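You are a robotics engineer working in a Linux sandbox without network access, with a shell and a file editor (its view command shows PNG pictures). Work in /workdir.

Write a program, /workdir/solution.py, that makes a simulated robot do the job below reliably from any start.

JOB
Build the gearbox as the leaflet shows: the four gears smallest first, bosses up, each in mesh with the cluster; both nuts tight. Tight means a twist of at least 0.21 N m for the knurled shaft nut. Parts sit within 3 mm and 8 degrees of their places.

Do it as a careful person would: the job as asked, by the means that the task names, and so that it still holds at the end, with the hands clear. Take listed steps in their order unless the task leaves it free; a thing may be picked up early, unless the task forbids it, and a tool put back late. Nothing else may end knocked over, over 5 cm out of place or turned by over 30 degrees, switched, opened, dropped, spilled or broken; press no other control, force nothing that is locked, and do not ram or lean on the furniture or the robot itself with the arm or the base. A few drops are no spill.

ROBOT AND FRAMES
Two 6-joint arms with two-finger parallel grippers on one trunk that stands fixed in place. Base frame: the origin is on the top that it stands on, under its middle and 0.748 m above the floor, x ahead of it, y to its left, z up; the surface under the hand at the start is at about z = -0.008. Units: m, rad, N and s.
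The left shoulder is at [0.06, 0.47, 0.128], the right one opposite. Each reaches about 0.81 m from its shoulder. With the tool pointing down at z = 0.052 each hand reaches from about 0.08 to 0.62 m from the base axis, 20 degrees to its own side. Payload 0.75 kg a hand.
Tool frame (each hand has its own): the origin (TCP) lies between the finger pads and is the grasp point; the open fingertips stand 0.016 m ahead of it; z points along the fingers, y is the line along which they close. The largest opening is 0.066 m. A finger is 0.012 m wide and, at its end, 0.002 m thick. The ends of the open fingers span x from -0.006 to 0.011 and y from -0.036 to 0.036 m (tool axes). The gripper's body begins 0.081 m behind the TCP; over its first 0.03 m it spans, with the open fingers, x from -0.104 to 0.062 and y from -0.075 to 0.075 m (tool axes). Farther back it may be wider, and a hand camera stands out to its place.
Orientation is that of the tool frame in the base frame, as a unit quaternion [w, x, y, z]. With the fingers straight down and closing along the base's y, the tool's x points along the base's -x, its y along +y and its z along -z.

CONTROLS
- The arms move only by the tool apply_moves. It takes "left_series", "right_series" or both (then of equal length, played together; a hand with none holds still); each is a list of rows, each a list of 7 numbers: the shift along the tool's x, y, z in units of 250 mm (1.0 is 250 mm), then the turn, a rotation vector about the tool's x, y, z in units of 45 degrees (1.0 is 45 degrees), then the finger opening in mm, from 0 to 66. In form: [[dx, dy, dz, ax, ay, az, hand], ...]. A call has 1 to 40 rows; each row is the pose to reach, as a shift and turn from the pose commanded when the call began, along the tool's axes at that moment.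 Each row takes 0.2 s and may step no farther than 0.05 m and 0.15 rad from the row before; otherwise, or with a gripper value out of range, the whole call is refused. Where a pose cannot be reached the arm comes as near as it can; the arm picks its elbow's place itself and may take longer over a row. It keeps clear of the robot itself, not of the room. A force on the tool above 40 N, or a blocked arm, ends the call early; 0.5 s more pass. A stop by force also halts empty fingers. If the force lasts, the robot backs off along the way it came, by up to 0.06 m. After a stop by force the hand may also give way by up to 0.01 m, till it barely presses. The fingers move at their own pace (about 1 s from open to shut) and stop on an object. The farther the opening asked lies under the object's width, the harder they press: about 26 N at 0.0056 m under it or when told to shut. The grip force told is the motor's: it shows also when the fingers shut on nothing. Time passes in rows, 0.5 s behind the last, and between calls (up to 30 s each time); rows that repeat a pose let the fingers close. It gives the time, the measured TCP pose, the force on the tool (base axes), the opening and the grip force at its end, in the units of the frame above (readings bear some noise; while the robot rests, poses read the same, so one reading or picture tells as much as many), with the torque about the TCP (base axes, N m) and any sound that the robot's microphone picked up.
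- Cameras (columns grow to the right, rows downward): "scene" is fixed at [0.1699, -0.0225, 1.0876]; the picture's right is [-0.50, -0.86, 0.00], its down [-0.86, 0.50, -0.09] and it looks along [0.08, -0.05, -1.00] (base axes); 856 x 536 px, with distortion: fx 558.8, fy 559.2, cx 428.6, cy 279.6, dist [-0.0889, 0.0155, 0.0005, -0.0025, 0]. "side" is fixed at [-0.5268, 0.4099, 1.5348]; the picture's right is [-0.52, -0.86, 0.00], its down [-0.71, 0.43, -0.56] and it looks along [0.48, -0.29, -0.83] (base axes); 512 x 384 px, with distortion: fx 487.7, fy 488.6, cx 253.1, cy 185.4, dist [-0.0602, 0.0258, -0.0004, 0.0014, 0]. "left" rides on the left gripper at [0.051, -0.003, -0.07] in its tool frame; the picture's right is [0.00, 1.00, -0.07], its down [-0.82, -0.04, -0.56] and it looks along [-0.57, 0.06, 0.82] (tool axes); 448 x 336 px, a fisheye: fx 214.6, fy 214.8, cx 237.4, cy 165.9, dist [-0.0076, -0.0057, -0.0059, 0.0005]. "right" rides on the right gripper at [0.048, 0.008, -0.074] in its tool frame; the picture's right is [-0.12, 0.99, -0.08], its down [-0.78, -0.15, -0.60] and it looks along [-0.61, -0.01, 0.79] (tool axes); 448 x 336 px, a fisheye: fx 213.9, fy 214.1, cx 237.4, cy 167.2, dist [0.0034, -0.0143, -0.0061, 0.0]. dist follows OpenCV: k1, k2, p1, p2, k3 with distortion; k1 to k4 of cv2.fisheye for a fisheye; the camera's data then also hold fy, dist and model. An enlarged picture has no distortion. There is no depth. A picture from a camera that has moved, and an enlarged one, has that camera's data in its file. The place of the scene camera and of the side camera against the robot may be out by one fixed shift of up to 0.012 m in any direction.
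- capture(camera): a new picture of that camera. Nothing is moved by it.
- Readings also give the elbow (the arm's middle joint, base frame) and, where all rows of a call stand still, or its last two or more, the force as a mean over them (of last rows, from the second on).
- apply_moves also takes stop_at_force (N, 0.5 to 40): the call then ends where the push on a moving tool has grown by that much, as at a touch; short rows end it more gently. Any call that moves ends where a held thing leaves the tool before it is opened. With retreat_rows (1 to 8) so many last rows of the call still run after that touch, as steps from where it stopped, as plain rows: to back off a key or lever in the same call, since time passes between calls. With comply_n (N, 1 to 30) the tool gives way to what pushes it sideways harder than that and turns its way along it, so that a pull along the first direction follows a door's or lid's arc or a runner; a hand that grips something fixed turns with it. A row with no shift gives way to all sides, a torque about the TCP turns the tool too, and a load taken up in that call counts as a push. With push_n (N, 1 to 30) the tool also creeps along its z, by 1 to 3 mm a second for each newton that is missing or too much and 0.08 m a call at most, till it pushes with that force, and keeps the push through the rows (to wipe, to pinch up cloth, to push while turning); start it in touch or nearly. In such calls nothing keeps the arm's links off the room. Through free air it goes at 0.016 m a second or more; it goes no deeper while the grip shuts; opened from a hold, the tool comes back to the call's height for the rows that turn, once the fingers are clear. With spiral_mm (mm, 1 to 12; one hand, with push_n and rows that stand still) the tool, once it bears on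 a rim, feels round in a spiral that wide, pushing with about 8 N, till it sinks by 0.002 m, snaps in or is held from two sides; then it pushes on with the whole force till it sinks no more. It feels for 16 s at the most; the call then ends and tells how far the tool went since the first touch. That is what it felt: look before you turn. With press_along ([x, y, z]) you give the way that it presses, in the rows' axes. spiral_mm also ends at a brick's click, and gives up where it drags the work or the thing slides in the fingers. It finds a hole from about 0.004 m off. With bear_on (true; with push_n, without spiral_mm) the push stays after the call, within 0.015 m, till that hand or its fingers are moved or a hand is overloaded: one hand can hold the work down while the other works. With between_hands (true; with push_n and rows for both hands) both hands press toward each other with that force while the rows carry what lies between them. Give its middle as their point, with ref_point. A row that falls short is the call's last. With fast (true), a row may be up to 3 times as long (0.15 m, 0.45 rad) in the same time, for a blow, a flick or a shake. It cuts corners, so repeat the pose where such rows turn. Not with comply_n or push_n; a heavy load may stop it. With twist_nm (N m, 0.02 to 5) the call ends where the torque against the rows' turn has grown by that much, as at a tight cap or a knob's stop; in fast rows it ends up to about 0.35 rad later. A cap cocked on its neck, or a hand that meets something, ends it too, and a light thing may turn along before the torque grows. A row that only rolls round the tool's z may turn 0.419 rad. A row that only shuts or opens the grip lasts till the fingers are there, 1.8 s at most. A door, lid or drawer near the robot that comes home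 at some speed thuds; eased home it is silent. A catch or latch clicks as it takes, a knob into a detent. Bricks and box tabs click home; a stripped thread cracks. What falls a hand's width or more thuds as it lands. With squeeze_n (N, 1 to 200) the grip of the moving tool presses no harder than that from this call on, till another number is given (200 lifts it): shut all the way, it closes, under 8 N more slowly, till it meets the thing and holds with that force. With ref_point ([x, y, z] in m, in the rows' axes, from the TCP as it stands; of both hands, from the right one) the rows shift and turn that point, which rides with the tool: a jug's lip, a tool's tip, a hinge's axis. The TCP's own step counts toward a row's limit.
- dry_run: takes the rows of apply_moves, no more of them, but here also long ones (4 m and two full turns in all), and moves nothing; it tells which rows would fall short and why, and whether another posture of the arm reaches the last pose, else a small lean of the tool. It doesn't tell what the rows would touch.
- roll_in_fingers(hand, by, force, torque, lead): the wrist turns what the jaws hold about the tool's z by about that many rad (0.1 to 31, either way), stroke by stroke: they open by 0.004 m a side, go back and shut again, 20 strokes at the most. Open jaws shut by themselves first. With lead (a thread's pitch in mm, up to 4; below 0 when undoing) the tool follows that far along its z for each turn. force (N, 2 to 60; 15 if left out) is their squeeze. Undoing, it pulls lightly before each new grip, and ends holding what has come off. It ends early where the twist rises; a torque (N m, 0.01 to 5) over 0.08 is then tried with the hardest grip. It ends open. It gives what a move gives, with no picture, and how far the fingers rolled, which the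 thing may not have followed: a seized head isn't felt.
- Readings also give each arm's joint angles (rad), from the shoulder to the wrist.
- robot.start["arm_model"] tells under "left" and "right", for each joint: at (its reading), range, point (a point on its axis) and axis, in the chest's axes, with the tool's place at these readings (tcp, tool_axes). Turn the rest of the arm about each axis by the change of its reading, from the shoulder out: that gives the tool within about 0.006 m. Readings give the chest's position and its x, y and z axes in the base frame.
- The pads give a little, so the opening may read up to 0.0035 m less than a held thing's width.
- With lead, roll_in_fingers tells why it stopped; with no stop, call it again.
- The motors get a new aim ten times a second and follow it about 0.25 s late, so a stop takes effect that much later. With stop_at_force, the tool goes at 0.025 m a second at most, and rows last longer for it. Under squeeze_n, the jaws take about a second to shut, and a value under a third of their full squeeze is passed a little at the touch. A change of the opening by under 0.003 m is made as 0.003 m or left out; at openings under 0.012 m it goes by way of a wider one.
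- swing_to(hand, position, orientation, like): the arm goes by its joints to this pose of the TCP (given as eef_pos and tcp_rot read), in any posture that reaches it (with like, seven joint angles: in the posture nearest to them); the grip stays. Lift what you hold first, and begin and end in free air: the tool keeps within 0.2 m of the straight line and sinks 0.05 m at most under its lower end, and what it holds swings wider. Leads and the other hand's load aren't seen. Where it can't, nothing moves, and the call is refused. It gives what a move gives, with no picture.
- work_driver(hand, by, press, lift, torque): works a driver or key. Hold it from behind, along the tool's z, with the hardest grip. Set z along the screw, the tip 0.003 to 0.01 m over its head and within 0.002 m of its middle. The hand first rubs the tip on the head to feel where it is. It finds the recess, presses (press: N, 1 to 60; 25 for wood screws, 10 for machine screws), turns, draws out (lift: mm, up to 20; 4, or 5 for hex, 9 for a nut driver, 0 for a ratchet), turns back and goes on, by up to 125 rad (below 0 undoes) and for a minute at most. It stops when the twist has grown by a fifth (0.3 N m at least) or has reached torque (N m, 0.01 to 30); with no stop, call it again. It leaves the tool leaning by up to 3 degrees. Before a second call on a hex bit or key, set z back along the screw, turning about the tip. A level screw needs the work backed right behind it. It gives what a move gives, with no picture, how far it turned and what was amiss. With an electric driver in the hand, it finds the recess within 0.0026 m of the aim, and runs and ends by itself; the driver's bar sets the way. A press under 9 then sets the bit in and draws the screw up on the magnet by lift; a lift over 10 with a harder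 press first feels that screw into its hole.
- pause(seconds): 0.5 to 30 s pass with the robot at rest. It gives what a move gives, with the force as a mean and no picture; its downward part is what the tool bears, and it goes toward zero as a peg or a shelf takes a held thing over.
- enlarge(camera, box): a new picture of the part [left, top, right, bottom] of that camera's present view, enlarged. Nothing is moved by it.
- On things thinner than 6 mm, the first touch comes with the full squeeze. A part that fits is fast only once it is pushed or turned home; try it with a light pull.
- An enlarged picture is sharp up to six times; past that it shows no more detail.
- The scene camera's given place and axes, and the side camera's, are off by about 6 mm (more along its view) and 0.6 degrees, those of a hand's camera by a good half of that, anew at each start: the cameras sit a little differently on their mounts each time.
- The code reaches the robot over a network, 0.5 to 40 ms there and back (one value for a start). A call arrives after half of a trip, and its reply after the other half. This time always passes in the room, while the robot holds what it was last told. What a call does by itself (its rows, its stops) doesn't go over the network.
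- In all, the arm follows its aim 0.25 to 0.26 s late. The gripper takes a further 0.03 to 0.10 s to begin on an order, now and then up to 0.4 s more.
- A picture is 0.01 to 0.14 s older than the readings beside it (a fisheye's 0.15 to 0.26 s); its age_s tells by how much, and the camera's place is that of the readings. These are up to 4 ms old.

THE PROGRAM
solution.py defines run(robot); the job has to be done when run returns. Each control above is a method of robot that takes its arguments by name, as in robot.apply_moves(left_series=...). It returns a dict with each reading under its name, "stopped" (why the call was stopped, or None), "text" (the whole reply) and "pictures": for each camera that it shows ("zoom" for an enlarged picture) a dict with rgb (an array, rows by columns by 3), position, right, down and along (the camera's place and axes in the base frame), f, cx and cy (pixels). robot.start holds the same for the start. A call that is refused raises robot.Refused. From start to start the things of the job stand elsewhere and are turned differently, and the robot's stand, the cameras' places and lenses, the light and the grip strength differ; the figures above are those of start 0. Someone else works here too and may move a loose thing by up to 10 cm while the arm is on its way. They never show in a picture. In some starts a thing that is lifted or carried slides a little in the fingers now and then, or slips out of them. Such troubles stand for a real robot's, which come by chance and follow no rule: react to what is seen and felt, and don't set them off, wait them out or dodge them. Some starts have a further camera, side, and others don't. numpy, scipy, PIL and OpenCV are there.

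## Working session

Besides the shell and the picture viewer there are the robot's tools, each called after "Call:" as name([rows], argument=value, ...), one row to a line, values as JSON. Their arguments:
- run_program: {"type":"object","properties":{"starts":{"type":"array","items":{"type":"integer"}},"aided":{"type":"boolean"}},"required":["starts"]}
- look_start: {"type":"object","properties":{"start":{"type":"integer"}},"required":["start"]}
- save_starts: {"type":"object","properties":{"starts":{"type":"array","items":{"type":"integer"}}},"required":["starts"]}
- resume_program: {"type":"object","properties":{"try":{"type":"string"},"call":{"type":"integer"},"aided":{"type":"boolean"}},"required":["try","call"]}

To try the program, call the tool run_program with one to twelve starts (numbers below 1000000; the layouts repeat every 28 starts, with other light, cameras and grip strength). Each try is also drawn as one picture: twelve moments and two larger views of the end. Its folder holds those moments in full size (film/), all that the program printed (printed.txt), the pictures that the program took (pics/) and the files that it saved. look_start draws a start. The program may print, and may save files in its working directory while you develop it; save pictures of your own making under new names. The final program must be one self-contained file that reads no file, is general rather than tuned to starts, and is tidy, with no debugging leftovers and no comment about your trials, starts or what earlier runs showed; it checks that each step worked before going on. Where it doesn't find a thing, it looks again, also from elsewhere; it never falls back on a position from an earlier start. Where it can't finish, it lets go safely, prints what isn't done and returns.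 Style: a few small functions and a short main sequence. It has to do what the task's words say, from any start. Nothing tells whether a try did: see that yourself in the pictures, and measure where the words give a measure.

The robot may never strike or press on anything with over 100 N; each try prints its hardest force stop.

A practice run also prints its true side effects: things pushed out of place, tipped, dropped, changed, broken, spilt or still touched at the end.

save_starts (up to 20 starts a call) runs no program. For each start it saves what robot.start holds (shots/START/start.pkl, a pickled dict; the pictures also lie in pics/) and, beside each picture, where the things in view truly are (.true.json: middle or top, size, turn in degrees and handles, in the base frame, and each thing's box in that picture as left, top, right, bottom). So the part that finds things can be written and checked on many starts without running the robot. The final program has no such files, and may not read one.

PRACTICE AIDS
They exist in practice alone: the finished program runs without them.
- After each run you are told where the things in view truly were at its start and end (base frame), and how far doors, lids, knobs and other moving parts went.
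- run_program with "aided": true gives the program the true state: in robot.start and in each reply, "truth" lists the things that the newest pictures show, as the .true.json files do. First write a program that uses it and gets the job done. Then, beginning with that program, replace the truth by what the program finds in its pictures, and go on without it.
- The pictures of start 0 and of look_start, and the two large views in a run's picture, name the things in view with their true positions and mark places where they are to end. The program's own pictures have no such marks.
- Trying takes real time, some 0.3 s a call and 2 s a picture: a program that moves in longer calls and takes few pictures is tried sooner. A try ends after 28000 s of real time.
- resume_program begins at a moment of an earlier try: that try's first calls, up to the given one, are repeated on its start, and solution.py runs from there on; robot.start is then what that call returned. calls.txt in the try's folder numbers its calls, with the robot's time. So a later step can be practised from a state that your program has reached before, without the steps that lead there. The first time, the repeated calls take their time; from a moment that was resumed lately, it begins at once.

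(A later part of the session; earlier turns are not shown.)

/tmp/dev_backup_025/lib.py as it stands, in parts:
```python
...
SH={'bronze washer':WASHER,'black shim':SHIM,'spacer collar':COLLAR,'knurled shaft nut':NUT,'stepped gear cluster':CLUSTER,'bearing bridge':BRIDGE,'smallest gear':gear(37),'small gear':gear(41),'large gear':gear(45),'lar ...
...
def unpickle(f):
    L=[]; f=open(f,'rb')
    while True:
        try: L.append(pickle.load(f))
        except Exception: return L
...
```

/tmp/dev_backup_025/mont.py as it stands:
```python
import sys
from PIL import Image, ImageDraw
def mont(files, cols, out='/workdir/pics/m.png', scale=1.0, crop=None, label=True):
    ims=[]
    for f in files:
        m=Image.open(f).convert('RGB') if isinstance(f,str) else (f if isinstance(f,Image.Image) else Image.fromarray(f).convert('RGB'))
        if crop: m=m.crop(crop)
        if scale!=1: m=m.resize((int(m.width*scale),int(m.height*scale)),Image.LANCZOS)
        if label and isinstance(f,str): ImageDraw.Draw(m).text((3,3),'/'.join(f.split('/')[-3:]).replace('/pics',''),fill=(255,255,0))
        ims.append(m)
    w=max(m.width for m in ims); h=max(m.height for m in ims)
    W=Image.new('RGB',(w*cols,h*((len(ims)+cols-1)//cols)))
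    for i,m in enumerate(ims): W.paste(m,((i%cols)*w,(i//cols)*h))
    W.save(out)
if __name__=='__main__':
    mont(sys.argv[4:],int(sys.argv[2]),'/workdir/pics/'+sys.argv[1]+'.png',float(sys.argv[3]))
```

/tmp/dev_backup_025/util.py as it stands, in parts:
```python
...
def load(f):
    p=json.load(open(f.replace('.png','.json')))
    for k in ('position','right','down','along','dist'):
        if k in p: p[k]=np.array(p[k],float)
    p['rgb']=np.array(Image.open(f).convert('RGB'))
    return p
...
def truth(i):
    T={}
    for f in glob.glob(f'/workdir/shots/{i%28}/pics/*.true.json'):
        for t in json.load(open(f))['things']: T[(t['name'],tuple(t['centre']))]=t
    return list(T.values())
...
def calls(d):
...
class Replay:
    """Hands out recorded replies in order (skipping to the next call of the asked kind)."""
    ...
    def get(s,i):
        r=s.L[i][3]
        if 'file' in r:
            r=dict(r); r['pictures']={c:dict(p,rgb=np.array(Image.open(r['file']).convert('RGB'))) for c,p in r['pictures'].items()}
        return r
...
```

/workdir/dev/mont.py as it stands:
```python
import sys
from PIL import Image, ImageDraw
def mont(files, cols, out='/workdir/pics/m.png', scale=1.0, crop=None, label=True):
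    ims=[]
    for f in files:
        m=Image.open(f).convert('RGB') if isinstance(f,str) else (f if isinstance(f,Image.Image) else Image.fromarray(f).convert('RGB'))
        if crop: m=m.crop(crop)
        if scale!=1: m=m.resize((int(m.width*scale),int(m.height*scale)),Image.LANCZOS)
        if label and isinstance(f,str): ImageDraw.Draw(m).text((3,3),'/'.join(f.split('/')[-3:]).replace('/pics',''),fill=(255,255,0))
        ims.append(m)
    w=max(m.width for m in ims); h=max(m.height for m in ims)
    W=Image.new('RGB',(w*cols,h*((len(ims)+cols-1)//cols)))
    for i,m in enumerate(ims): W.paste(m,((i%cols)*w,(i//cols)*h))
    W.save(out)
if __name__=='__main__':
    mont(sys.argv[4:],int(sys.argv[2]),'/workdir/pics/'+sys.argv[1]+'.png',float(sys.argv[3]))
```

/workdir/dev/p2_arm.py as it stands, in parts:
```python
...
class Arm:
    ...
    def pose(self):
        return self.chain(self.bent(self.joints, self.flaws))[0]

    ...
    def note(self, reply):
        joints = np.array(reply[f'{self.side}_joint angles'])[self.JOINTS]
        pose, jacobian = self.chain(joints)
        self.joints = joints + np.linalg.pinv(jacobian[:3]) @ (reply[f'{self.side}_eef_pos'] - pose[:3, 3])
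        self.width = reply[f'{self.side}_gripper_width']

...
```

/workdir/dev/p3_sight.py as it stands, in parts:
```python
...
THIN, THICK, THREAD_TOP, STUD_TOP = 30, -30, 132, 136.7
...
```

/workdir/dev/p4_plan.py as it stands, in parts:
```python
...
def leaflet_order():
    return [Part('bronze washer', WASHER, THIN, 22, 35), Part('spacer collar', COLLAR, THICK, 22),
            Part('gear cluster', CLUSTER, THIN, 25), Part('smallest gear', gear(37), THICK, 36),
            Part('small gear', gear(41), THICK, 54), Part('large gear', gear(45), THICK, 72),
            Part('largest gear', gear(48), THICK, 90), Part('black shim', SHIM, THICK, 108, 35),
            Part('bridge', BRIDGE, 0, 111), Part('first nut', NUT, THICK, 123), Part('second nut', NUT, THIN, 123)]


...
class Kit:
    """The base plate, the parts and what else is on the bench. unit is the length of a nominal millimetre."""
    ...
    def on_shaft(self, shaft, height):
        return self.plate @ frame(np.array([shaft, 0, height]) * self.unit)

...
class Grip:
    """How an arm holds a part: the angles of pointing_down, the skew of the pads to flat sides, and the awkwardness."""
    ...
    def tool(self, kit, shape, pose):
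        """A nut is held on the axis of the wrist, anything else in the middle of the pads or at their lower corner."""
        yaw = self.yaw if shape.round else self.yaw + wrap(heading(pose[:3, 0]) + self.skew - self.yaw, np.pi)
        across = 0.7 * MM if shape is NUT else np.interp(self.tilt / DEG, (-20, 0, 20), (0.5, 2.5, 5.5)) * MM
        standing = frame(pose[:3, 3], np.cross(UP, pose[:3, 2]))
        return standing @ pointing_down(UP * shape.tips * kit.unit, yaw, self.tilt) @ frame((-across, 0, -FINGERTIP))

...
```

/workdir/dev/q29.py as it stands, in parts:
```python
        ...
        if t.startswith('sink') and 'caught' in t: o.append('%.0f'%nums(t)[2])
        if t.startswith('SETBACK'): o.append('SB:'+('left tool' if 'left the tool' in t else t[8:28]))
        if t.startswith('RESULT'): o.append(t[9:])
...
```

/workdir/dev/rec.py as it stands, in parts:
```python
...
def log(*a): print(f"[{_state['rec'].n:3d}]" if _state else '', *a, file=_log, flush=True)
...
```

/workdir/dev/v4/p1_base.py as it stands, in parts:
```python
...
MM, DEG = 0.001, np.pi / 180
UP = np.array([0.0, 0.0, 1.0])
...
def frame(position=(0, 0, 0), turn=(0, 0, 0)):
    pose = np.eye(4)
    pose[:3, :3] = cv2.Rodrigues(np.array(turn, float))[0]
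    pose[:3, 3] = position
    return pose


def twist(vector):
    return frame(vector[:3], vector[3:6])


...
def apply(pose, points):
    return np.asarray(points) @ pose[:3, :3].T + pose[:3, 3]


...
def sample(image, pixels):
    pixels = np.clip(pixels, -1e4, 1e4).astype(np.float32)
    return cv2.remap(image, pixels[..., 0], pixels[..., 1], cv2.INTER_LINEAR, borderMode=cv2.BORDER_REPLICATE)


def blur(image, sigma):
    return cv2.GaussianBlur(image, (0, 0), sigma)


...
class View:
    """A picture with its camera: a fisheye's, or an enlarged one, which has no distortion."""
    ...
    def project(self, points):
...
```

```bash
cd /workdir/dev && ls -d ../runs/034* && python - <<'E'
import pickle,glob
f=open(sorted(glob.glob('/workdir/runs/034*/calls.pkl'))[0],'rb')
k=0
while True:
    try: n,name,kw,r,dt=pickle.load(f)
    except EOFError: break
    if name=='capture' and n>140:
        print(n,name,kw)
        for t in r['truth']: print(t)
        break
E
cat lib.py | head -40; cat util.py | head -30
```

```text
../runs/034_start32
../runs/034_start42
../runs/034_start51
../runs/034_start55
../runs/034_start76
../runs/034_start79
514 capture {'camera': 'left'}
{'name': 'bronze washer', 'centre': [-0.922, 0.525, -0.749], 'size': [0.027, 0.027, 0.003], 'yaw': -114.0, 'tilt': 180, 'foot_top_z': [-0.75, -0.747]}
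{'name': 'spacer collar', 'centre': [0.24, 0.039, 0.142], 'size': [0.026, 0.026, 0.013], 'yaw': 55.0, 'tilt': 4, 'foot_top_z': [0.134, 0.149]}
{'name': 'black shim', 'centre': [0.236, 0.305, 0.026], 'size': [0.035, 0.035, 0.003], 'yaw': -92.0, 'tilt': 0, 'foot_top_z': [0.025, 0.027]}
{'name': 'stepped gear cluster', 'centre': [0.106, 0.176, 0.031], 'size': [0.085, 0.085, 0.082], 'yaw': -103.0, 'tilt': 0, 'foot_top_z': [-0.01, 0.072], 'handles': [[0.106, 0.176, 0.065]]}
{'name': 'smallest gear', 'centre': [0.234, -0.218, -0.001], 'size': [0.074, 0.074, 0.017], 'yaw': 105.0, 'tilt': 0, 'foot_top_z': [-0.01, 0.007], 'handles': [[0.234, -0.218, 0.003]]}
{'name': 'small gear', 'centre': [0.37, 0.289, -0.001], 'size': [0.082, 0.082, 0.017], 'yaw': -160.0, 'tilt': 0, 'foot_top_z': [-0.01, 0.007], 'handles': [[0.37, 0.289, 0.003]]}
{'name': 'large gear', 'centre': [0.216, -0.418, -0.001], 'size': [0.09, 0.09, 0.017], 'yaw': -98.0, 'tilt': 0, 'foot_top_z': [-0.01, 0.007], 'handles': [[0.216, -0.418, 0.003]]}
{'name': 'largest gear', 'centre': [0.128, -0.138, -0.001], 'size': [0.095, 0.095, 0.017], 'yaw': 125.0, 'tilt': 0, 'foot_top_z': [-0.01, 0.007], 'handles': [[0.128, -0.138, 0.003]]}
{'name': 'bearing bridge', 'centre': [0.007, 0.238, -0.004], 'size': [0.092, 0.031, 0.012], 'yaw': 114.0, 'tilt': 0, 'foot_top_z': [-0.01, 0.002]}
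{'name': 'knurled shaft nut', 'centre': [0.225, -0.129, -0.003], 'size': [0.027, 0.027, 0.013], 'yaw': -70.0, 'tilt': 0, 'foot_top_z': [-0.01, 0.003]}
{'name': 'knurled shaft nut', 'centre': [0.329, -0.017, -0.003], 'size': [0.027, 0.027, 0.013], 'yaw': 27.0, 'tilt': 0, 'foot_top_z': [-0.01, 0.003]}
{'name': 'leaflet', 'centre': [0.544, -0.018, 0.126], 'size': [0.431, 0.198, 0.272], 'yaw': -84.0, 'tilt': 0, 'foot_top_z': [-0.01, 0.262]}
import pickle, sys, time
from util import *
import os
for _f in ('p1_base.py','p2_arm.py','p3_sight.py','p4_plan.py','p5_job.py'):
    if os.path.exists('/workdir/dev/'+_f): exec(compile(open('/workdir/dev/'+_f).read(),_f,'exec'))
np.set_printoptions(precision=2, suppress=True, linewidth=200)
def oldview(d):
    v=View.__new__(View); v.colour=np.exp(d['colour'])-12; v.focal=np.ones(2)*d['focal']; v.centre=d['centre']; v.pose=d['pose']; v.lens=None; return v
def loadv(s):
    V,SP,z=pickle.load(open(f'views_{s}.pkl','rb')); return [(t,oldview(d)) for t,d in V],z
def overlay(v,pts,size=440,margin=12,col=(0,255,0)):
    p=v.project(pts.reshape(-1,3)); c=(p.min(0)+p.max(0))/2; h=min((p.max(0)-p.min(0)).max()/2+margin,max(v.size)*.6); k=size/2/h
    im=cv2.warpAffine(v.colour,np.array([[k,0,size/2-k*c[0]],[0,k,size/2-k*c[1]]]),(size,size),flags=cv2.INTER_CUBIC).clip(0,255).astype(np.uint8)
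    for q in ((p-c)*k+size/2): cv2.circle(im,tuple((q*16).astype(int).tolist()),14,col,-1,cv2.LINE_AA,4)
    return im
SH={'bronze washer':WASHER,'black shim':SHIM,'spacer collar':COLLAR,'knurled shaft nut':NUT,'stepped gear cluster':CLUSTER,'bearing bridge':BRIDGE,'smallest gear':gear(37),'small gear':gear(41),'large gear':gear(45),'largest gear':gear(48)}
def log(*a): print(*a)
def bench_from(d,z=None,tiles=None):
    R=Replay('/workdir/runs/'+d); B=Bench(R); B.z=-.008 if z is None else z; B.photograph(); return R,B
def showmap(B,K=None):
    im=np.clip(np.exp(B.colour)-12,0,255).astype(np.uint8).copy()
    if K is not None:
        for m,c in ((K.to_clutter,(0,255,255)),(K.to_tall,(255,0,255))):
            for q in cv2.findContours(np.uint8(m<=0),cv2.RETR_LIST,cv2.CHAIN_APPROX_NONE)[0]: cv2.polylines(im,[q*K.CELL],True,c)
        for p in K.parts:
            if p.pose is not None:
                q=((meet_level(B.view.pose[:3,3],p.pose[:3,3]+UP*min(p.shape.height,14)*K.unit-B.view.pose[:3,3],B.z)[:2]-B.LOW)*1e3).astype(int)[::-1].tolist()
                cv2.circle(im,q,int(p.shape.radius+6),(0,255,0),2); cv2.putText(im,p.name,(q[0]+20,q[1]-15),0,.6,(255,255,0),2)
    return im
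def unpickle(f):
    L=[]; f=open(f,'rb')
    while True:
        try: L.append(pickle.load(f))
        except Exception: return L
def shots(d,name):
    """(call, view, checkpoint) of the overlay pictures of that name."""
    R=Replay('/workdir/runs/'+d); S=unpickle(f'/workdir/runs/{d}/state.pkl')
    for n,nm,pose in unpickle(f'/workdir/runs/{d}/views.pkl'):
        if nm==name:
            v=View(next(iter(R.get(n)['pictures'].values()))); v.pose=pose
import numpy as np, json, glob, pickle, cv2
from PIL import Image
from mont import mont
def load(f):
    p=json.load(open(f.replace('.png','.json')))
    for k in ('position','right','down','along','dist'):
        if k in p: p[k]=np.array(p[k],float)
    p['rgb']=np.array(Image.open(f).convert('RGB'))
    return p
def proj(p,P):
    d=np.asarray(P,float)-p['position']
    X,Y,Z=d@p['right'],d@p['down'],d@p['along']
    if p.get('model')=='fisheye':
        r=np.hypot(X,Y)+1e-12; th=np.arctan2(r,Z); k=p['dist']; t2=th*th
        td=th*(1+k[0]*t2+k[1]*t2**2+k[2]*t2**3+k[3]*t2**4)
        x,y=X/r*td,Y/r*td
    else:
        x,y=X/Z,Y/Z
        if 'dist' in p:
            k1,k2,p1,p2,k3=p['dist']; r2=x*x+y*y; s=1+k1*r2+k2*r2*r2
            x,y=x*s+2*p1*x*y+p2*(r2+2*x*x), y*s+p1*(r2+2*y*y)+2*p2*x*y
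    return np.stack([p['f']*x+p['cx'],p.get('fy',p['f'])*y+p['cy']],-1)
def truth(i):
    T={}
    for f in glob.glob(f'/workdir/shots/{i%28}/pics/*.true.json'):
        for t in json.load(open(f))['things']: T[(t['name'],tuple(t['centre']))]=t
    return list(T.values())
def ortho(p,x0,x1,y0,y1,z,res):
    xs=np.arange(x1,x0,-res); ys=np.arange(y1,y0,-res)
    X,Y=np.meshgrid(xs,ys,indexing='ij')
```

```bash
cd /workdir/dev && cat > q30.py <<'E'
import re,sys,glob,numpy as np
np.set_printoptions(precision=2,suppress=True)
rows=[]
for pre in sys.argv[1:]:
  for f in sorted(glob.glob('/workdir/runs/'+pre+'*/log.txt')):
    cur=None
    for l in open(f):
        if ']' not in l: continue
        t=l[l.index(']')+1:].strip(); nums=lambda s:[float(x) for x in re.findall(r'-?\d+\.\d*',s)]
        if t.startswith('plan'):
            name=re.sub(r' \d+ \(.*','',t[5:]); a=nums(t[t.index('['):]); side='left' if 'left' in t else 'right'; pl=(name,side,a[0],a[3]); cur=None
        if t.startswith('held'):
            cur=dict(run=f.split('/')[-2],pl=pl,S=[],held=nums(t[t.index('['):])); rows.append(cur)
        if t.startswith('sink') and cur is not None and 'caught' not in t:
            cur['S'].append(nums(t[t.index('['):])[:3])
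        if t.startswith(('SETBACK','seat')): cur=None
seat={'bronze washer':22,'spacer collar':22,'gear cluster':25,'smallest gear':36,'small gear':54,'large gear':72,'largest gear':90}
G={}
for r in rows:
    n,side,tilt,yaw=r['pl']
    if n not in seat or not r['S']: continue
    S=np.array(r['S']); z=S[:,2]/.95+seat[n]; m=(z<100)&(z>65)
    if not m.any(): continue
    o=S[m,:2].mean(0); y=np.radians(yaw); b=np.radians(-67 if side=='left' else 62)
    rot=lambda a:np.array([[np.cos(a),np.sin(a)],[-np.sin(a),np.cos(a)]])
    G.setdefault((n if seat[n]<30 else 'gear',side),[]).append([*rot(y)@o,*rot(b)@o,tilt])
for k,v in G.items():
    v=np.array(v); print(k,len(v),'tool fwd/left',v[:,:2].mean(0),v[:,:2].std(0),'rad/tan',v[:,2:4].mean(0),v[:,2:4].std(0))
    for t in np.unique(v[:,4]):
        w=v[v[:,4]==t]
        if len(w)>2: print('    tilt',t,len(w),w[:,:2].mean(0),w[:,:2].std(0))
E
python q30.py 023 024 025 033
```

```text
('bronze washer', 'left') 34 tool fwd/left [1.04 0.33] [0.59 0.41] rad/tan [1.06 0.29] [0.6 0.4]
    tilt 0.0 9 [0.61 0.48] [0.5  0.39]
    tilt 10.0 13 [1.12 0.26] [0.59 0.44]
    tilt 20.0 6 [1.43 0.2 ] [0.25 0.38]
    tilt 30.0 6 [1.13 0.39] [0.6  0.29]
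('spacer collar', 'right') 31 tool fwd/left [-0.14  0.28] [0.77 0.31] rad/tan [-0.15  0.28] [0.77 0.31]
    tilt 0.0 15 [-0.2   0.27] [0.44 0.29]
    tilt 10.0 10 [-0.19  0.38] [0.31 0.24]
    tilt 20.0 6 [0.12 0.17] [1.52 0.41]
('gear cluster', 'left') 21 tool fwd/left [0.29 0.24] [0.63 0.35] rad/tan [0.3  0.24] [0.62 0.36]
    tilt 0.0 6 [0.05 0.45] [0.61 0.35]
    tilt 10.0 7 [0.02 0.18] [0.59 0.23]
    tilt 20.0 5 [0.6  0.03] [0.35 0.28]
    tilt 30.0 3 [0.89 0.34] [0.46 0.41]
('gear', 'right') 105 tool fwd/left [-0.22  0.3 ] [0.42 0.46] rad/tan [-0.23  0.3 ] [0.43 0.45]
    tilt 0.0 92 [-0.17  0.27] [0.37 0.43]
    tilt 10.0 9 [-0.6   0.69] [0.47 0.46]
    tilt 20.0 3 [-0.92  0.5 ] [0.23 0.53]
('gear', 'left') 10 tool fwd/left [-0.29  0.19] [0.35 0.36] rad/tan [-0.06 -0.26] [0.41 0.35]
    tilt 0.0 5 [-0.39  0.35] [0.19 0.44]
    tilt 10.0 3 [-0.21  0.01] [0.4  0.05]
('gear cluster', 'right') 8 tool fwd/left [-0.28  0.4 ] [0.85 0.33] rad/tan [-0.28  0.33] [0.88 0.33]
    tilt 0.0 6 [-0.12  0.41] [0.72 0.38]
('bronze washer', 'right') 1 tool fwd/left [1.18 0.5 ] [0. 0.] rad/tan [-0.24 -1.26] [0. 0.]
```

```bash
cd /workdir/dev && sed -n 40,70p lib.py; grep -n "class Replay" -A22 util.py; cat > q31.py <<'E'
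from lib import *
import re,glob
TN={'bronze washer':'bronze washer','spacer collar':'spacer collar','gear cluster':'stepped gear cluster'}
G={}
for d in sorted(glob.glob('/workdir/runs/'+sys.argv[1]+'*')):
    C={c[0]:c for c in unpickle(d+'/calls.pkl')}; S=unpickle(d+'/state.pkl')[0]; V={(n,nm):p for n,nm,p in unpickle(d+'/views.pkl')}
    K=Kit.__new__(Kit); K.__dict__.update(S[2]); A={a['side']:a for a in S[5]}
    # true minus believed shaft places, from parts that are on them
    D=[]
    for c in C.values():
        for t in c[3].get('truth') or []:
            for nm,sh in (('stepped gear cluster',THIN),('bronze washer',THIN),('spacer collar',THICK)):
                e=np.array(t['centre'][:2])-K.on_shaft(sh,50)[:2,3]
                if t['name']==nm and t['centre'][2]<.075 and norm(e)<.012: D.append((nm,*e*1e3))
    D=sorted(set(D)); print(d[-11:],[(a[:4],round(b,1),round(c,1)) for a,b,c in D])
    if not D: continue
    off=np.mean([x[1:] for x in D],0)
    nums=lambda s:[float(x) for x in re.findall(r'-?\d+\.\d*',s)]
    for l in open(d+'/log.txt'):
        n=int(l[1:l.index(']')]); t=l[l.index(']')+1:].strip()
        if t.startswith('plan'): name=re.sub(r' \d+ \(.*','',t[5:]); a=nums(t[t.index('['):]); side='left' if 'left' in t else 'right'; k=0
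        if t.startswith('held'):
            h=nums(t[t.index('['):]); hn=n; k+=1; sc=t[5:9]
            arm=A[side]; pose=V[n,'held']@inv(arm['bracket']@twist(arm['flaws'][12:])); g=Grip(None,a[0]*DEG,0,a[3]*DEG); up=frame(turn=UP*g.yaw); sh=SH[TN[name]]
            P=pose@inv(g.tool(K,sh,up))@up@twist(np.r_[np.array(h[:3])*MM,np.array((h[3:]+[0,0,0])[:3])*DEG])
        if t.startswith('plate [') and n==locals().get('hn',-9)+2:
            s=np.array(nums(t)[:2]); T=[x for x in C[n][3]['truth'] if x['name']==TN[name]]
            if not T: continue
            c=apply(P,UP*sh.height/2*K.unit)*1e3; e=c[:2]-s-(np.array(T[0]['centre'][:2])*1e3-off)
            y=g.yaw; e=np.array([[np.cos(y),np.sin(y)],[-np.sin(y),np.cos(y)]])@e
            G.setdefault((d[-2:],name[-7:],side,a[0]),[]).append([*e,T[0]['tilt'],k])
for k,v in G.items():
    v=np.array(v); print(k,len(v),v[:,:2].mean(0),v[:,:2].std(0),'tilts',v[:,2].astype(int))
E
python q31.py 034
```

```text
            v=View(next(iter(R.get(n)['pictures'].values()))); v.pose=pose
            yield n,v,[s for s in S if s[0]<n][-1]
44:class Replay:
45-    """Hands out recorded replies in order (skipping to the next call of the asked kind)."""
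46-    class Refused(Exception): pass
47-    def __init__(s,d):
48-        s.L=calls(d); s.i=0; s.start=s.L[0][3]
49-        for c,p in s.start['pictures'].items():
50-            p['rgb']=np.array(Image.open(f'{d}/pics/000_{c}.png').convert('RGB'))
51-    def get(s,i):
52-        r=s.L[i][3]
53-        if 'file' in r:
54-            r=dict(r); r['pictures']={c:dict(p,rgb=np.array(Image.open(r['file']).convert('RGB'))) for c,p in r['pictures'].items()}
55-        return r
56-    def __getattr__(s,name):
57-        def call(**kw):
58-            s.i+=1
59-            while s.L[s.i][1]!=name: s.i+=1
60-            return s.get(s.i)
61-        return call
034_start32 []
034_start42 [('bron', np.float64(-1.9), np.float64(-4.9)), ('bron', np.float64(-1.9), np.float64(-3.9)), ('bron', np.float64(-0.9), np.float64(-3.9)), ('spac', np.float64(-2.5), np.float64(-4.4)), ('spac', np.float64(-2.5), np.float64(-3.4)), ('step', np.float64(-0.9), np.float64(-3.9))]
034_start51 [('bron', np.float64(0.0), np.float64(-1.9)), ('bron', np.float64(0.0), np.float64(-0.9)), ('spac', np.float64(0.0), np.float64(-1.1))]
034_start55 [('bron', np.float64(5.8), np.float64(0.2)), ('spac', np.float64(7.0), np.float64(0.3))]
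034_start76 [('bron', np.float64(-3.3), np.float64(-3.9)), ('spac', np.float64(-4.1), np.float64(-4.6)), ('spac', np.float64(-3.1), np.float64(-4.6)), ('step', np.float64(-3.3), np.float64(-3.9))]
034_start79 [('spac', np.float64(0.1), np.float64(-2.3)), ('step', np.float64(0.1), np.float64(-1.9))]
('42', ' washer', 'left', 30.0) 5 [2.18 0.6 ] [3.31 0.35] tilts [2 6 1 3 0]
('42', ' collar', 'right', 10.0) 5 [ 0.73 -0.53] [0.8  0.51] tilts [0 3 7 3 1]
('42', 'cluster', 'right', 10.0) 1 [-1.63  0.66] [0. 0.] tilts [1]
('42', 'cluster', 'right', 0.0) 2 [-0.94  0.02] [0.4 0.1] tilts [0 1]
('51', ' washer', 'left', 20.0) 5 [1.77 0.19] [1.01 0.26] tilts [0 1 0 1 1]
('51', ' collar', 'right', 30.0) 4 [3.41 0.09] [1.23 0.36] tilts [0 9 8 6]
('55', ' washer', 'left', 20.0) 4 [2.31 1.11] [3.   0.14] tilts [ 1  7  6 15]
('55', ' washer', 'left', 30.0) 2 [4.71 0.77] [0.06 0.31] tilts [  3 178]
('55', ' collar', 'right', 0.0) 5 [1.19 1.  ] [1.72 0.37] tilts [0 3 9 6 7]
('55', ' collar', 'right', 30.0) 1 [0.36 0.93] [0. 0.] tilts [179]
('76', ' washer', 'left', 20.0) 4 [ 2.8  -0.55] [0.72 0.27] tilts [0 1 0 0]
('76', ' collar', 'right', 10.0) 5 [-0.77  0.11] [0.94 0.25] tilts [ 0 11  3  3  6]
('76', 'cluster', 'left', 30.0) 6 [ 0.93 -0.38] [0.46 0.44] tilts [0 0 0 0 1 0]
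('79', ' washer', 'left', 20.0) 3 [4.67 0.42] [4.12 0.17] tilts [ 1 11 43]
('79', ' washer', 'right', 10.0) 2 [ 5.21 -0.47] [1.61 0.6 ] tilts [ 5 90]
('79', ' collar', 'right', 20.0) 5 [2.97 0.64] [3.52 0.47] tilts [ 0  8 13  2  5]
('79', ' collar', 'right', 30.0) 1 [-1.2  -0.46] [0. 0.] tilts [180]
('79', 'cluster', 'right', 10.0) 1 [-2.79  0.14] [0. 0.] tilts [1]
('79', 'cluster', 'right', 0.0) 4 [-1.68 -0.41] [0.29 0.22] tilts [1 1 1 1]
```

```bash
cd /workdir/dev && sed -i "s|G.setdefault((d\[-2:\],name\[-7:\],side,a\[0\]),\[\]).append(\[\*e,T\[0\]\['tilt'\],k\])|G.setdefault((d[-2:],name[-7:],side,a[0]),[]).append([*e,T[0]['tilt'],k]); bz=np.median([x['foot_top_z'][0] for x in C[n][3]['truth']]); ez=c[2]-nums(t)[2]-K.plate[2,3]*1e3-(T[0]['centre'][2]-bz)*1e3; T[0]['tilt']<3 and print('   ',hn,name[-7:],side,a[0],sc,h[:3],'s',nums(t),'err',np.r_[e,ez].round(1))|; s|print(d\[-11:\],.*|print(d[-11:])|; /^for k,v in G/,\$d" q31.py && python q31.py 034
```

```text
034_start32
034_start42
    76  washer left 30.0 0.52 [-0.7, 0.7, 1.8] s [-0.1, 0.6, -1.7] err [ 0.   0.3 -1.6]
    159  washer left 30.0 0.54 [-3.4, 0.9, -9.1] s [0.0, 0.1, -1.0] err [ 0.4  0.7 -0.6]
    211  washer left 30.0 0.56 [-0.8, 1.1, -9.3] s [0.2, 0.0, -1.2] err [ 0.8  0.1 -1.2]
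    256  collar right 10.0 0.62 [0.7, -0.2, 0.3] s [0.3, -0.2, -0.3] err [ 0.2 -0.1  1.1]
    344  collar right 10.0 0.63 [-2.2, -0.1, 1.2] s [0.2, -0.3, -0.2] err [ 0.5 -0.2  0.7]
    385 cluster right 10.0 0.75 [-0.5, 0.0, 3.5] s [0.4, -0.3, -0.1] err [-1.6  0.7  2.3]
    440 cluster right 0.0 0.63 [-1.3, -0.2, 4.1] s [0.3, -0.3, -0.2] err [-0.5 -0.1  1.7]
    463 cluster right 0.0 0.64 [-0.1, 0.1, 5.7] s [0.2, -0.4, -0.3] err [-1.3  0.1  2.8]
034_start51
    80  washer left 20.0 0.57 [1.6, 0.4, 2.5] s [0.3, 0.5, 0.5] err [ 1.4 -0.2 -2.4]
    107  washer left 20.0 0.59 [2.8, 0.8, 1.9] s [-0.1, 0.9, 1.7] err [ 3.5  0.5 -4.1]
    156  washer left 20.0 0.52 [0.9, 0.7, -6.8] s [0.2, 0.5, 0.3] err [ 0.5  0.3 -0.6]
    171  washer left 20.0 0.51 [1.5, 0.7, -7.4] s [-0.1, 1.4, 0.4] err [ 1.3  0.4 -0.6]
    186  washer left 20.0 0.51 [2.8, 0.6, -8.1] s [0.1, 1.2, 0.6] err [ 2.1 -0.1 -1.7]
    239  collar right 30.0 0.66 [0.6, 0.5, -0.1] s [0.1, -0.2, -0.6] err [1.5 0.5 0. ]
034_start55
    76  washer left 20.0 0.58 [1.3, 0.8, -1.5] s [1.1, -0.1, 0.2] err [ 2.4  1.1 -2.5]
    505  collar right 0.0 0.62 [-0.2, 0.7, -3.4] s [0.4, 0.2, -0.2] err [ 0.3  0.6 -0.9]
034_start76
    76  washer left 20.0 0.56 [0.6, 0.7, -1.8] s [0.7, -0.6, 0.2] err [ 2.  -0.1 -2.3]
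    91  washer left 20.0 0.55 [1.2, 0.6, -1.2] s [0.6, -0.5, 0.1] err [ 2.2 -0.8 -1.8]
    142  washer left 20.0 0.54 [2.0, 0.7, -7.0] s [0.6, 0.3, -0.0] err [ 3.5 -0.5 -2.7]
    198  washer left 20.0 0.52 [3.5, 0.4, -7.1] s [0.5, 0.1, -0.1] err [ 3.6 -0.8 -2.1]
    261  collar right 10.0 0.51 [-0.8, 0.3, 0.5] s [0.4, 0.1, 0.1] err [-1.9  0.4 -0.4]
    386 cluster left 30.0 0.52 [1.5, -0.2, 1.4] s [-0.0, -0.1, 0.0] err [ 1.1 -1.1 -1. ]
    397 cluster left 30.0 0.51 [1.3, 0.4, 2.1] s [0.0, -0.1, 0.1] err [ 1.  -0.1 -0.8]
    456 cluster left 30.0 0.49 [0.1, 0.0, -0.6] s [0.0, -0.0, 0.0] err [ 1.6 -0.8 -0.7]
    515 cluster left 30.0 0.50 [1.2, -0.0, -0.5] s [0.3, -0.9, 0.6] err [ 0.1 -0.1 -1.7]
    533 cluster left 30.0 0.57 [2.3, 0.4, -0.1] s [0.1, -0.0, 0.0] err [ 1.1  0.2 -1.4]
    590 cluster left 30.0 0.52 [1.9, 0.5, -0.2] s [0.1, -0.4, 0.3] err [ 0.7 -0.5 -1.9]
034_start79
    76  washer left 20.0 0.58 [-1.2, 0.4, 1.5] s [-0.2, -0.2, 1.3] err [ 1.1  0.2 -0.5]
    742  collar right 20.0 0.52 [-1.4, 0.5, 1.0] s [-0.0, -0.0, 0.2] err [-1.1  0.6 -0.2]
    789  collar right 20.0 0.43 [-1.8, -0.1, 6.2] s [0.2, -0.2, 0.2] err [ 1.3  0.1 -1.7]
    916 cluster right 10.0 0.62 [-3.0, 0.4, 5.0] s [0.1, -0.0, 0.1] err [-2.8  0.1  3.2]
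    965 cluster right 0.0 0.56 [-1.4, -0.0, 4.1] s [0.3, -0.1, -0.1] err [-1.7 -0.1  2.1]
    1010 cluster right 0.0 0.54 [-1.4, -0.2, 6.9] s [0.3, -0.2, -0.1] err [-1.8 -0.6  2.7]
    1029 cluster right 0.0 0.51 [-1.0, -0.3, 6.2] s [0.4, 0.1, -0.1] err [-1.2 -0.4  1.8]
    1046 cluster right 0.0 0.52 [-1.0, -0.3, 6.9] s [0.2, -0.2, -0.1] err [-2.  -0.6  2.1]
```

```bash
cd /workdir/dev && cat > q32.py <<'E'
from lib import *
import re,glob
nums=lambda s:[float(x) for x in re.findall(r'-?\d+\.\d*',s)]
shape={p.name:p.shape for p in leaflet_order()}
R=[]
for pre in ('023','024','025','033','034'):
  for d in sorted(glob.glob('/workdir/runs/'+pre+'*')):
    if not os.path.exists(d+'/state.pkl'): continue
    C={c[0]:c for c in unpickle(d+'/calls.pkl')}; S=unpickle(d+'/state.pkl')[0]; V={(n,nm):p for n,nm,p in unpickle(d+'/views.pkl')}
    K=Kit.__new__(Kit); K.__dict__.update(S[2]); A={a['side']:a for a in S[5]}; g0=None
    txt=open(d+'/log.txt').read(); slips='left the tool' in txt
    for l in txt.splitlines():
        if ']' not in l: continue
        n=int(l[1:l.index(']')]); t=l[l.index(']')+1:].strip()
        if t.startswith('plan'): name=re.sub(r' \d+ \(.*','',t[5:]); a=nums(t[t.index('['):]); side='left' if 'left' in t else 'right'; g0=None
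        if t.startswith('at grip') and n+1 in C:
            g0=np.array(nums(t)); creep=(np.array(C[n+1][3][side+'_eef_pos'])-C[n][3][side+'_eef_pos'])*1e3
        if t.startswith('held') and g0 is not None:
            h=np.array(nums(t[t.index('['):])); sh=shape[name]
            arm=A[side]; pose=V[n,'held']@inv(arm['bracket']@twist(arm['flaws'][12:])); g=Grip(None,a[0]*DEG,0,a[3]*DEG); up=frame(turn=UP*g.yaw)
            meant=pose@inv(g.tool(K,sh,up))@up; top=UP*sh.height*K.unit
            ray=top-apply(inv(meant),V[n,'held'][:3,3]); dist=norm(ray); ray/=dist; across=np.cross([0,1,0],ray); across/=-norm(across)
            P=twist(np.r_[h[:3]*MM,np.r_[h[3:],0,0,0][:3]*DEG]); hh=(apply(P,top)-top)*1e3
            r=hh-(g0-creep)@frame(turn=UP*a[2]*DEG)[:3,:3]
            R.append((d.split('/')[-1],n,name,side,a[0],slips,r@ray,r@across,r[1],creep[2],np.degrees(np.arccos(-ray[2])),dist*1e3)); g0=None
pickle.dump(R,open('q32.pkl','wb'))
E
python q32.py && python - <<'E'
import pickle,numpy as np
np.set_printoptions(precision=1,suppress=True,linewidth=220)
R=pickle.load(open('/workdir/dev/q32.pkl','rb'))
kind=lambda n:n.split()[-1]
for k in ('washer','collar','cluster','gear','shim','bridge','nut'):
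  for side in ('left','right'):
    v=np.array([r[6:] for r in R if kind(r[2])==k and r[3]==side])
    if len(v)>3:
        med=np.median(v,0); mad=1.48*np.median(abs(v-med),0)
        print(k,side,len(v),'along/across/y/creep/angle/dist',med,mad[:4],'outl',np.sort(v[abs(v[:,1]-med[1])>2,1]))
for run in sorted({r[0] for r in R})[8:]:
    print(run[:3],run[9:],'S' if [r[5] for r in R if r[0]==run][0] else ' ',' '.join(f"{kind(r[2])[:2]}{r[3][0].upper()}{r[6]:+.1f}/{r[7]:+.1f}" for r in R if r[0]==run)[:150])
E
```

```text
washer left 53 along/across/y/creep/angle/dist [ 0.2  0.3  0.6 -0.4 47.3 94. ] [1.2 0.6 0.7 0.6] outl [-2.1 -1.8]
collar right 39 along/across/y/creep/angle/dist [-0.3 -0.1  0.5 -0.4 40.3 92. ] [1.2 0.4 0.5 0.3] outl [-2.5]
cluster left 30 along/across/y/creep/angle/dist [-0.3 -0.4  0.3 -0.7 49.  97.2] [1.6 0.7 0.6 0.4] outl []
cluster right 13 along/across/y/creep/angle/dist [-3.2  0.1  0.4 -0.6 33.5 96.7] [1.  0.4 0.7 0.4] outl []
gear left 12 along/across/y/creep/angle/dist [-1.3  0.2  0.7 -0.4 35.8 96.6] [0.7 0.4 0.4 0.4] outl []
gear right 105 along/across/y/creep/angle/dist [-0.9 -0.2  0.5 -0.4 31.  94.2] [1.  0.4 0.6 0.3] outl [-4.  -3.7 -3.5 -3.  -2.3]
shim left 17 along/across/y/creep/angle/dist [-0.   0.3  0.5 -0.3 41.4 94.3] [1.  0.4 0.8 0.3] outl [-3.8]
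shim right 10 along/across/y/creep/angle/dist [ 0.3  0.7  0.7 -0.9 58.3 94.9] [1.4 0.8 0.6 1.3] outl [-1.5]
bridge left 16 along/across/y/creep/angle/dist [-0.3  0.2  0.8 -0.2 44.3 94.3] [0.3 0.7 0.5 0.3] outl []
bridge right 10 along/across/y/creep/angle/dist [-0.1 -0.4  0.4 -0.5 31.5 91.4] [0.8 0.6 0.8 0.4] outl []
nut left 11 along/across/y/creep/angle/dist [-0.2 -0.1  0.5 -0.4 33.3 93. ] [1.5 0.6 1.  0.3] outl []
nut right 38 along/across/y/creep/angle/dist [ 0.1  0.5  0.3 -0.5 32.2 92.4] [1.3 0.8 0.8 0.4] outl []
023 49   waL-0.6/+0.7 coR-0.8/+0.5 clL-2.2/-0.1 geR-1.3/+0.2 geL-1.4/-0.1 geR-2.2/+0.2 geR-0.6/-0.4 shL-0.0/+0.5 brR-0.1/-0.6 nuR+0.3/+1.5 nuL-1.6/+0.3 nuL+0.2
023 50   waL-0.2/-0.1 coR+1.3/-0.8 clL-1.5/-0.5 geL-0.7/+0.2 geR-2.4/-0.5 geR-1.6/+0.1 geR+0.5/-0.5 shL+1.5/+0.5 brL+0.5/+0.6 nuL+0.5/-0.1 nuR+0.8/-0.1
023 52   waL+0.1/+0.3 coR-1.0/+0.6 clL-1.1/+0.3 geR-2.2/+0.5 geR-2.4/+0.3 geR-0.7/+0.5 geL-1.5/+0.5 shL-0.9/+0.4 brL-0.5/+0.6 nuR+0.9/+0.0 nuR+0.1/+0.6
023 57   waL+2.8/+0.8 coR-0.2/-0.1 clR-3.9/+0.1 geR-1.5/+0.4 geR-0.9/+0.1 geR-0.7/-0.6 geR-0.5/+0.4 shR-1.5/+0.9
024 103   waL-0.5/+0.1
024 38   waL-0.7/-0.1 coR+2.0/+0.2 clL-1.3/-0.4 geL-1.6/+0.1 geR+0.3/-0.3 geR-3.2/+0.2 geR+2.8/-1.9 shL-0.1/+0.3 brL+0.0/+0.2 nuR+0.6/+1.1 nuL-0.2/+1.5
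024 39   waL+3.3/-0.4 waL+0.5/+0.5
024 41   waL+1.9/-0.2 coR-0.7/+0.0 clL+0.3/-0.7 geR-1.2/-0.1 geR+1.2/-0.4 geR+1.0/-0.5 geR-0.6/+0.2 shR-0.9/+0.8 brR+0.7/-0.3 nuR-2.4/+1.8 nuR+0.7/+1.1
024 42 S waL+0.2/+2.1 waR+3.7/-1.0 coR-0.3/+0.6
024 61 S waL+1.9/+0.5 coR+0.9/-0.0 clL-1.9/+0.1 geR-0.8/-0.3 geR+2.2/-1.0 geR-1.6/+0.1 geR+0.9/-0.1 shL+0.3/+0.7 brL+0.9/-0.5 nuR+1.0/+1.7 nuR+0.2/+1.7
024 85 S waL-0.6/+1.0 coR+0.5/-0.4 clR-4.8/-0.4 geR-0.7/+0.4 geR-0.3/+0.1 geR+1.5/-1.4 geR+3.4/-2.2 shR+0.1/+0.8 brR-0.1/+0.5 nuR+0.6/+0.2 nuR+1.5/+1.7
024 91   waL-0.1/+0.8 coR-0.6/+0.4 clL-0.7/+0.4 geR-2.2/+0.2 geR-1.1/-0.4 geR-2.5/-0.1 geR-1.2/-0.2 shL-1.0/+0.5 brL-0.5/+0.5 nuR+1.5/+0.9 nuR-2.3/+0.5
025 103   waL-0.2/+0.9 coR-1.2/+0.3 clR-2.2/-0.5 geR-2.6/-0.6 geR+2.9/-1.9 geR-2.1/+0.1 geR+2.6/-2.3 shR+0.5/+0.7 brR-0.6/+0.5 nuR-1.9/+0.2 nuR+2.1/+2.2
025 39   waL+0.9/-0.0 coR+0.2/-0.2 clL-3.2/+0.5 geL-1.3/+0.2 geR-1.8/-0.3 geR+0.2/+0.0 geR-0.6/-0.2 shL-1.0/+0.2 brL-0.3/+0.1
025 42 S waL-1.5/+1.7 coR+0.2/+0.3 clR-3.2/-0.0 geR-2.6/+0.2 geR-1.1/+0.0 geR-2.1/-0.1 geR-2.5/-0.5 shR+0.7/+1.7 brR-1.4/+0.4 nuR+0.5/+1.6 nuR-1.8/+0.0
025 44   waL+0.2/-0.2 coR+0.6/-0.4 clL+1.1/-0.5 geR-0.0/-0.1 geR-0.8/-0.3 geR-1.2/+0.2 geR+0.2/-0.8 shL+0.6/+0.1 brL-0.5/+0.6 nuR-0.9/-0.1 nuR-0.5/+1.2
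025 45 S waL+0.9/+0.0 coR-0.6/-0.2 clL+0.2/-0.4 geR-1.7/-0.1 geR-0.7/-0.2 geR+2.5/-3.5 geR-0.7/+0.2 shL+0.2/-0.3 brL-0.4/+0.5 nuR-0.3/+1.2 nuR+3.0/+0.3
025 46   waL-0.1/+0.3 coR+0.5/-0.0 clL-0.3/-1.3 geR-1.3/-0.2 geR-1.0/-0.1 geR-1.0/+0.1 geR+3.7/-3.0 shL+0.6/+0.1 brL-0.3/-0.7 nuR+1.9/+1.0 nuR-0.4/+0.3
025 48   waL+0.3/-0.0 coR+0.6/+0.2 clL+0.9/+0.1 geR-0.3/-0.0 geR-2.0/+0.4 geR-0.8/-0.1 geR-0.3/-0.1 shR+3.3/-0.8 brL-0.0/+0.2
025 51 S waL+0.3/+0.6 coR-1.4/+0.2 clR-2.1/-0.2 geR+0.9/-1.8 geR-0.9/+0.1 geR-0.5/-0.2 geR-0.8/-0.6 shR-0.2/+0.7 brR-0.2/-1.8 nuR+2.3/+1.1
033 31 S waL+0.5/+0.4 coR+2.1/-1.4 clL-0.9/-0.1 geR-1.0/-0.6 geR-2.2/-0.3 geR+1.2/-0.3 geL-1.4/-0.1 shL+0.1/-0.3 brR+1.2/-0.6 nuR+0.6/+0.2 nuR-1.5/+0.2
033 32   waL-0.0/+0.6 coL-1.2/+0.1
033 53   waL-1.0/-0.1 coR-0.6/-0.1 clL-2.1/-0.1 geR-1.7/-0.4 geR-0.6/+0.1 geR+2.5/-2.0 geL-1.3/-0.1 shL+0.4/+0.8 brL-0.3/-0.4 nuR-0.8/-0.0 nuR-1.7/-0.6 nuR+0.1
033 54   waL+0.2/-0.2 coR-1.0/-0.5 clL+1.1/-2.0 geR-0.4/-0.2 geR-0.4/-0.3 geL-0.1/-1.3 geR-0.6/+0.2 shL+3.9/-3.8 brL-1.4/-1.0 nuR-0.5/+1.2 nuL+3.5/-0.4
033 55 S waL+0.9/+0.6
033 67   waL+1.4/-0.3 coR+2.2/-1.4 clL-2.1/-0.6 geL-0.6/+0.2 geR-1.5/-0.1 geR+1.7/-1.4 geR-0.9/+0.2 shL-1.0/-0.3 brR-0.4/+0.1 nuL-1.8/+0.9 nuL-2.3/-0.2
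033 76   waL+0.8/+0.3 coR-0.2/-0.0 clL-0.3/-0.0 clL+2.0/-1.0 geR-0.7/-0.2 geR-1.7/-0.2 geR-0.7/-0.4 geR-0.5/-0.2 shR+2.6/-1.5 brL-0.6/+0.1 nuR-0.6/+2.0 nuR+0.2
033 79 S waL-0.7/+0.3 waL+1.9/-2.1 waL+3.0/+1.6
034 32 S waL-1.6/+0.6 waL-10.0/-0.8
034 42   waL-2.0/+0.0 waL-1.0/-0.9 waL-0.7/-1.6 coR-1.1/-0.1 coR-1.7/+0.3 clR-3.3/+0.6 clR-3.1/+0.1
034 51   waL+0.3/+0.7 waL+1.5/-1.2 coR-0.1/+0.0
034 55 S waL+2.3/-0.8 waL+3.8/+0.8 waL+4.8/+1.7 coR+4.3/-2.5 coR+2.0/-0.8 clL+1.2/-1.1 clL+0.7/-1.1 clL+0.5/-0.5
034 76   waL+1.7/-0.4 waL+6.2/-1.8 waL+7.0/-1.4 coR-1.0/-0.1 clL-0.1/-0.3 clL+0.9/-1.1 clL+1.9/-0.8 clL+1.0/-1.0
034 79 S waL-0.4/+0.9 waR+4.9/+0.6 coR-1.2/-0.1 coR+1.3/-1.7 clR-4.8/+0.3 clR-3.7/+0.6
```

```bash
cd /workdir/dev && python - <<'E'
from util import *
np.set_printoptions(precision=2,suppress=True,linewidth=220)
R=[]
for i in range(28):
    T={t['name']:t for t in truth(i)}
    try:
        bz=np.mean([T[n]['foot_top_z'][0] for n in T if 'gear' in n]); u=np.mean([T['largest gear']['size'][0]/100,T['large gear']['size'][0]/94,T['stepped gear cluster']['size'][2]/86,T['small gear']['size'][0]/86])*1e3
        w=T['bronze washer']; s=T['black shim']
        R.append((u,(np.mean([*w['foot_top_z'],w['centre'][2]])-bz)*1e3,(np.mean([*s['foot_top_z'],s['centre'][2]])-bz)*1e3))
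    except KeyError as e: pass
R=np.array(sorted(R)); print(R.T); print(np.polyfit(R[:,0],R[:,1],1),(R[:,1]/R[:,0]).mean(),(R[:,1]/R[:,0]).std(),R[:,1].std())
E
```

```text
[[ 0.92  0.92  0.93  0.93  0.93  0.93  0.94  0.94  0.94  0.94  0.94  0.94  0.94  0.95  0.95  0.95  0.95  0.95  0.95  0.95  0.96  0.96  0.97  0.97  0.97  0.98  0.99  0.99]
 [34.67 35.   34.67 35.   35.33 34.67 35.   35.67 35.67 35.67 35.67 36.   35.33 35.33 35.67 35.67 36.   35.33 35.67 36.   35.67 35.67 36.67 36.67 36.33 36.67 37.   37.33]
 [34.67 35.   34.67 35.   35.33 34.67 35.   35.67 35.67 35.67 35.67 36.   35.33 35.33 35.67 35.67 36.   35.33 35.67 36.   35.67 35.67 36.67 36.67 36.33 36.67 37.   37.33]]
[33.58  3.84] 37.63158317995859 0.318986407821659 0.6826319612776892
```

```bash
cd /workdir/dev && cat > q33.py <<'E'
from lib import *
for d in ('033_start31','033_start53','033_start67'):
    R=Replay('/workdir/runs/'+d); out=[]
    for n,nm,pose in unpickle(f'/workdir/runs/{d}/views.pkl'):
        if nm=='held' and R.L[n+2][1]=='capture':
            z=View(R.get(n)['pictures']['zoom']); f=View(next(iter(R.get(n+2)['pictures'].values())))
            px=np.indices(z.size).T; P=apply(z.pose,np.dstack([(px-z.centre)/z.focal,np.ones(px.shape[:2])])*.1)
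            k=z.focal[0]/f.focal[0]
            a=blur(z.colour.mean(2),k*1.2); b=blur(sample(f.colour,f.project(P)).mean(2),k)
            M=np.eye(2,3,dtype=np.float32); cv2.findTransformECC(a,b,M,cv2.MOTION_AFFINE)
            c=z.size/2; out.append([*((M@np.r_[c,1]-c)/k),(M[0,0]-1)*100,(M[1,1]-1)*100,k])
    print(d,np.median(out,0),np.std(out,0))
E
python q33.py
```

```text
033_start31 [-0.57 -0.58  0.02 -0.15  3.79] [0.08 0.12 0.26 0.22 1.08]
033_start53 [-0.52 -0.6   0.14 -0.12  3.65] [0.09 0.1  0.27 0.53 0.98]
033_start67 [-0.49 -0.56  0.06 -0.06  3.45] [0.1  0.15 0.26 0.21 0.86]
```

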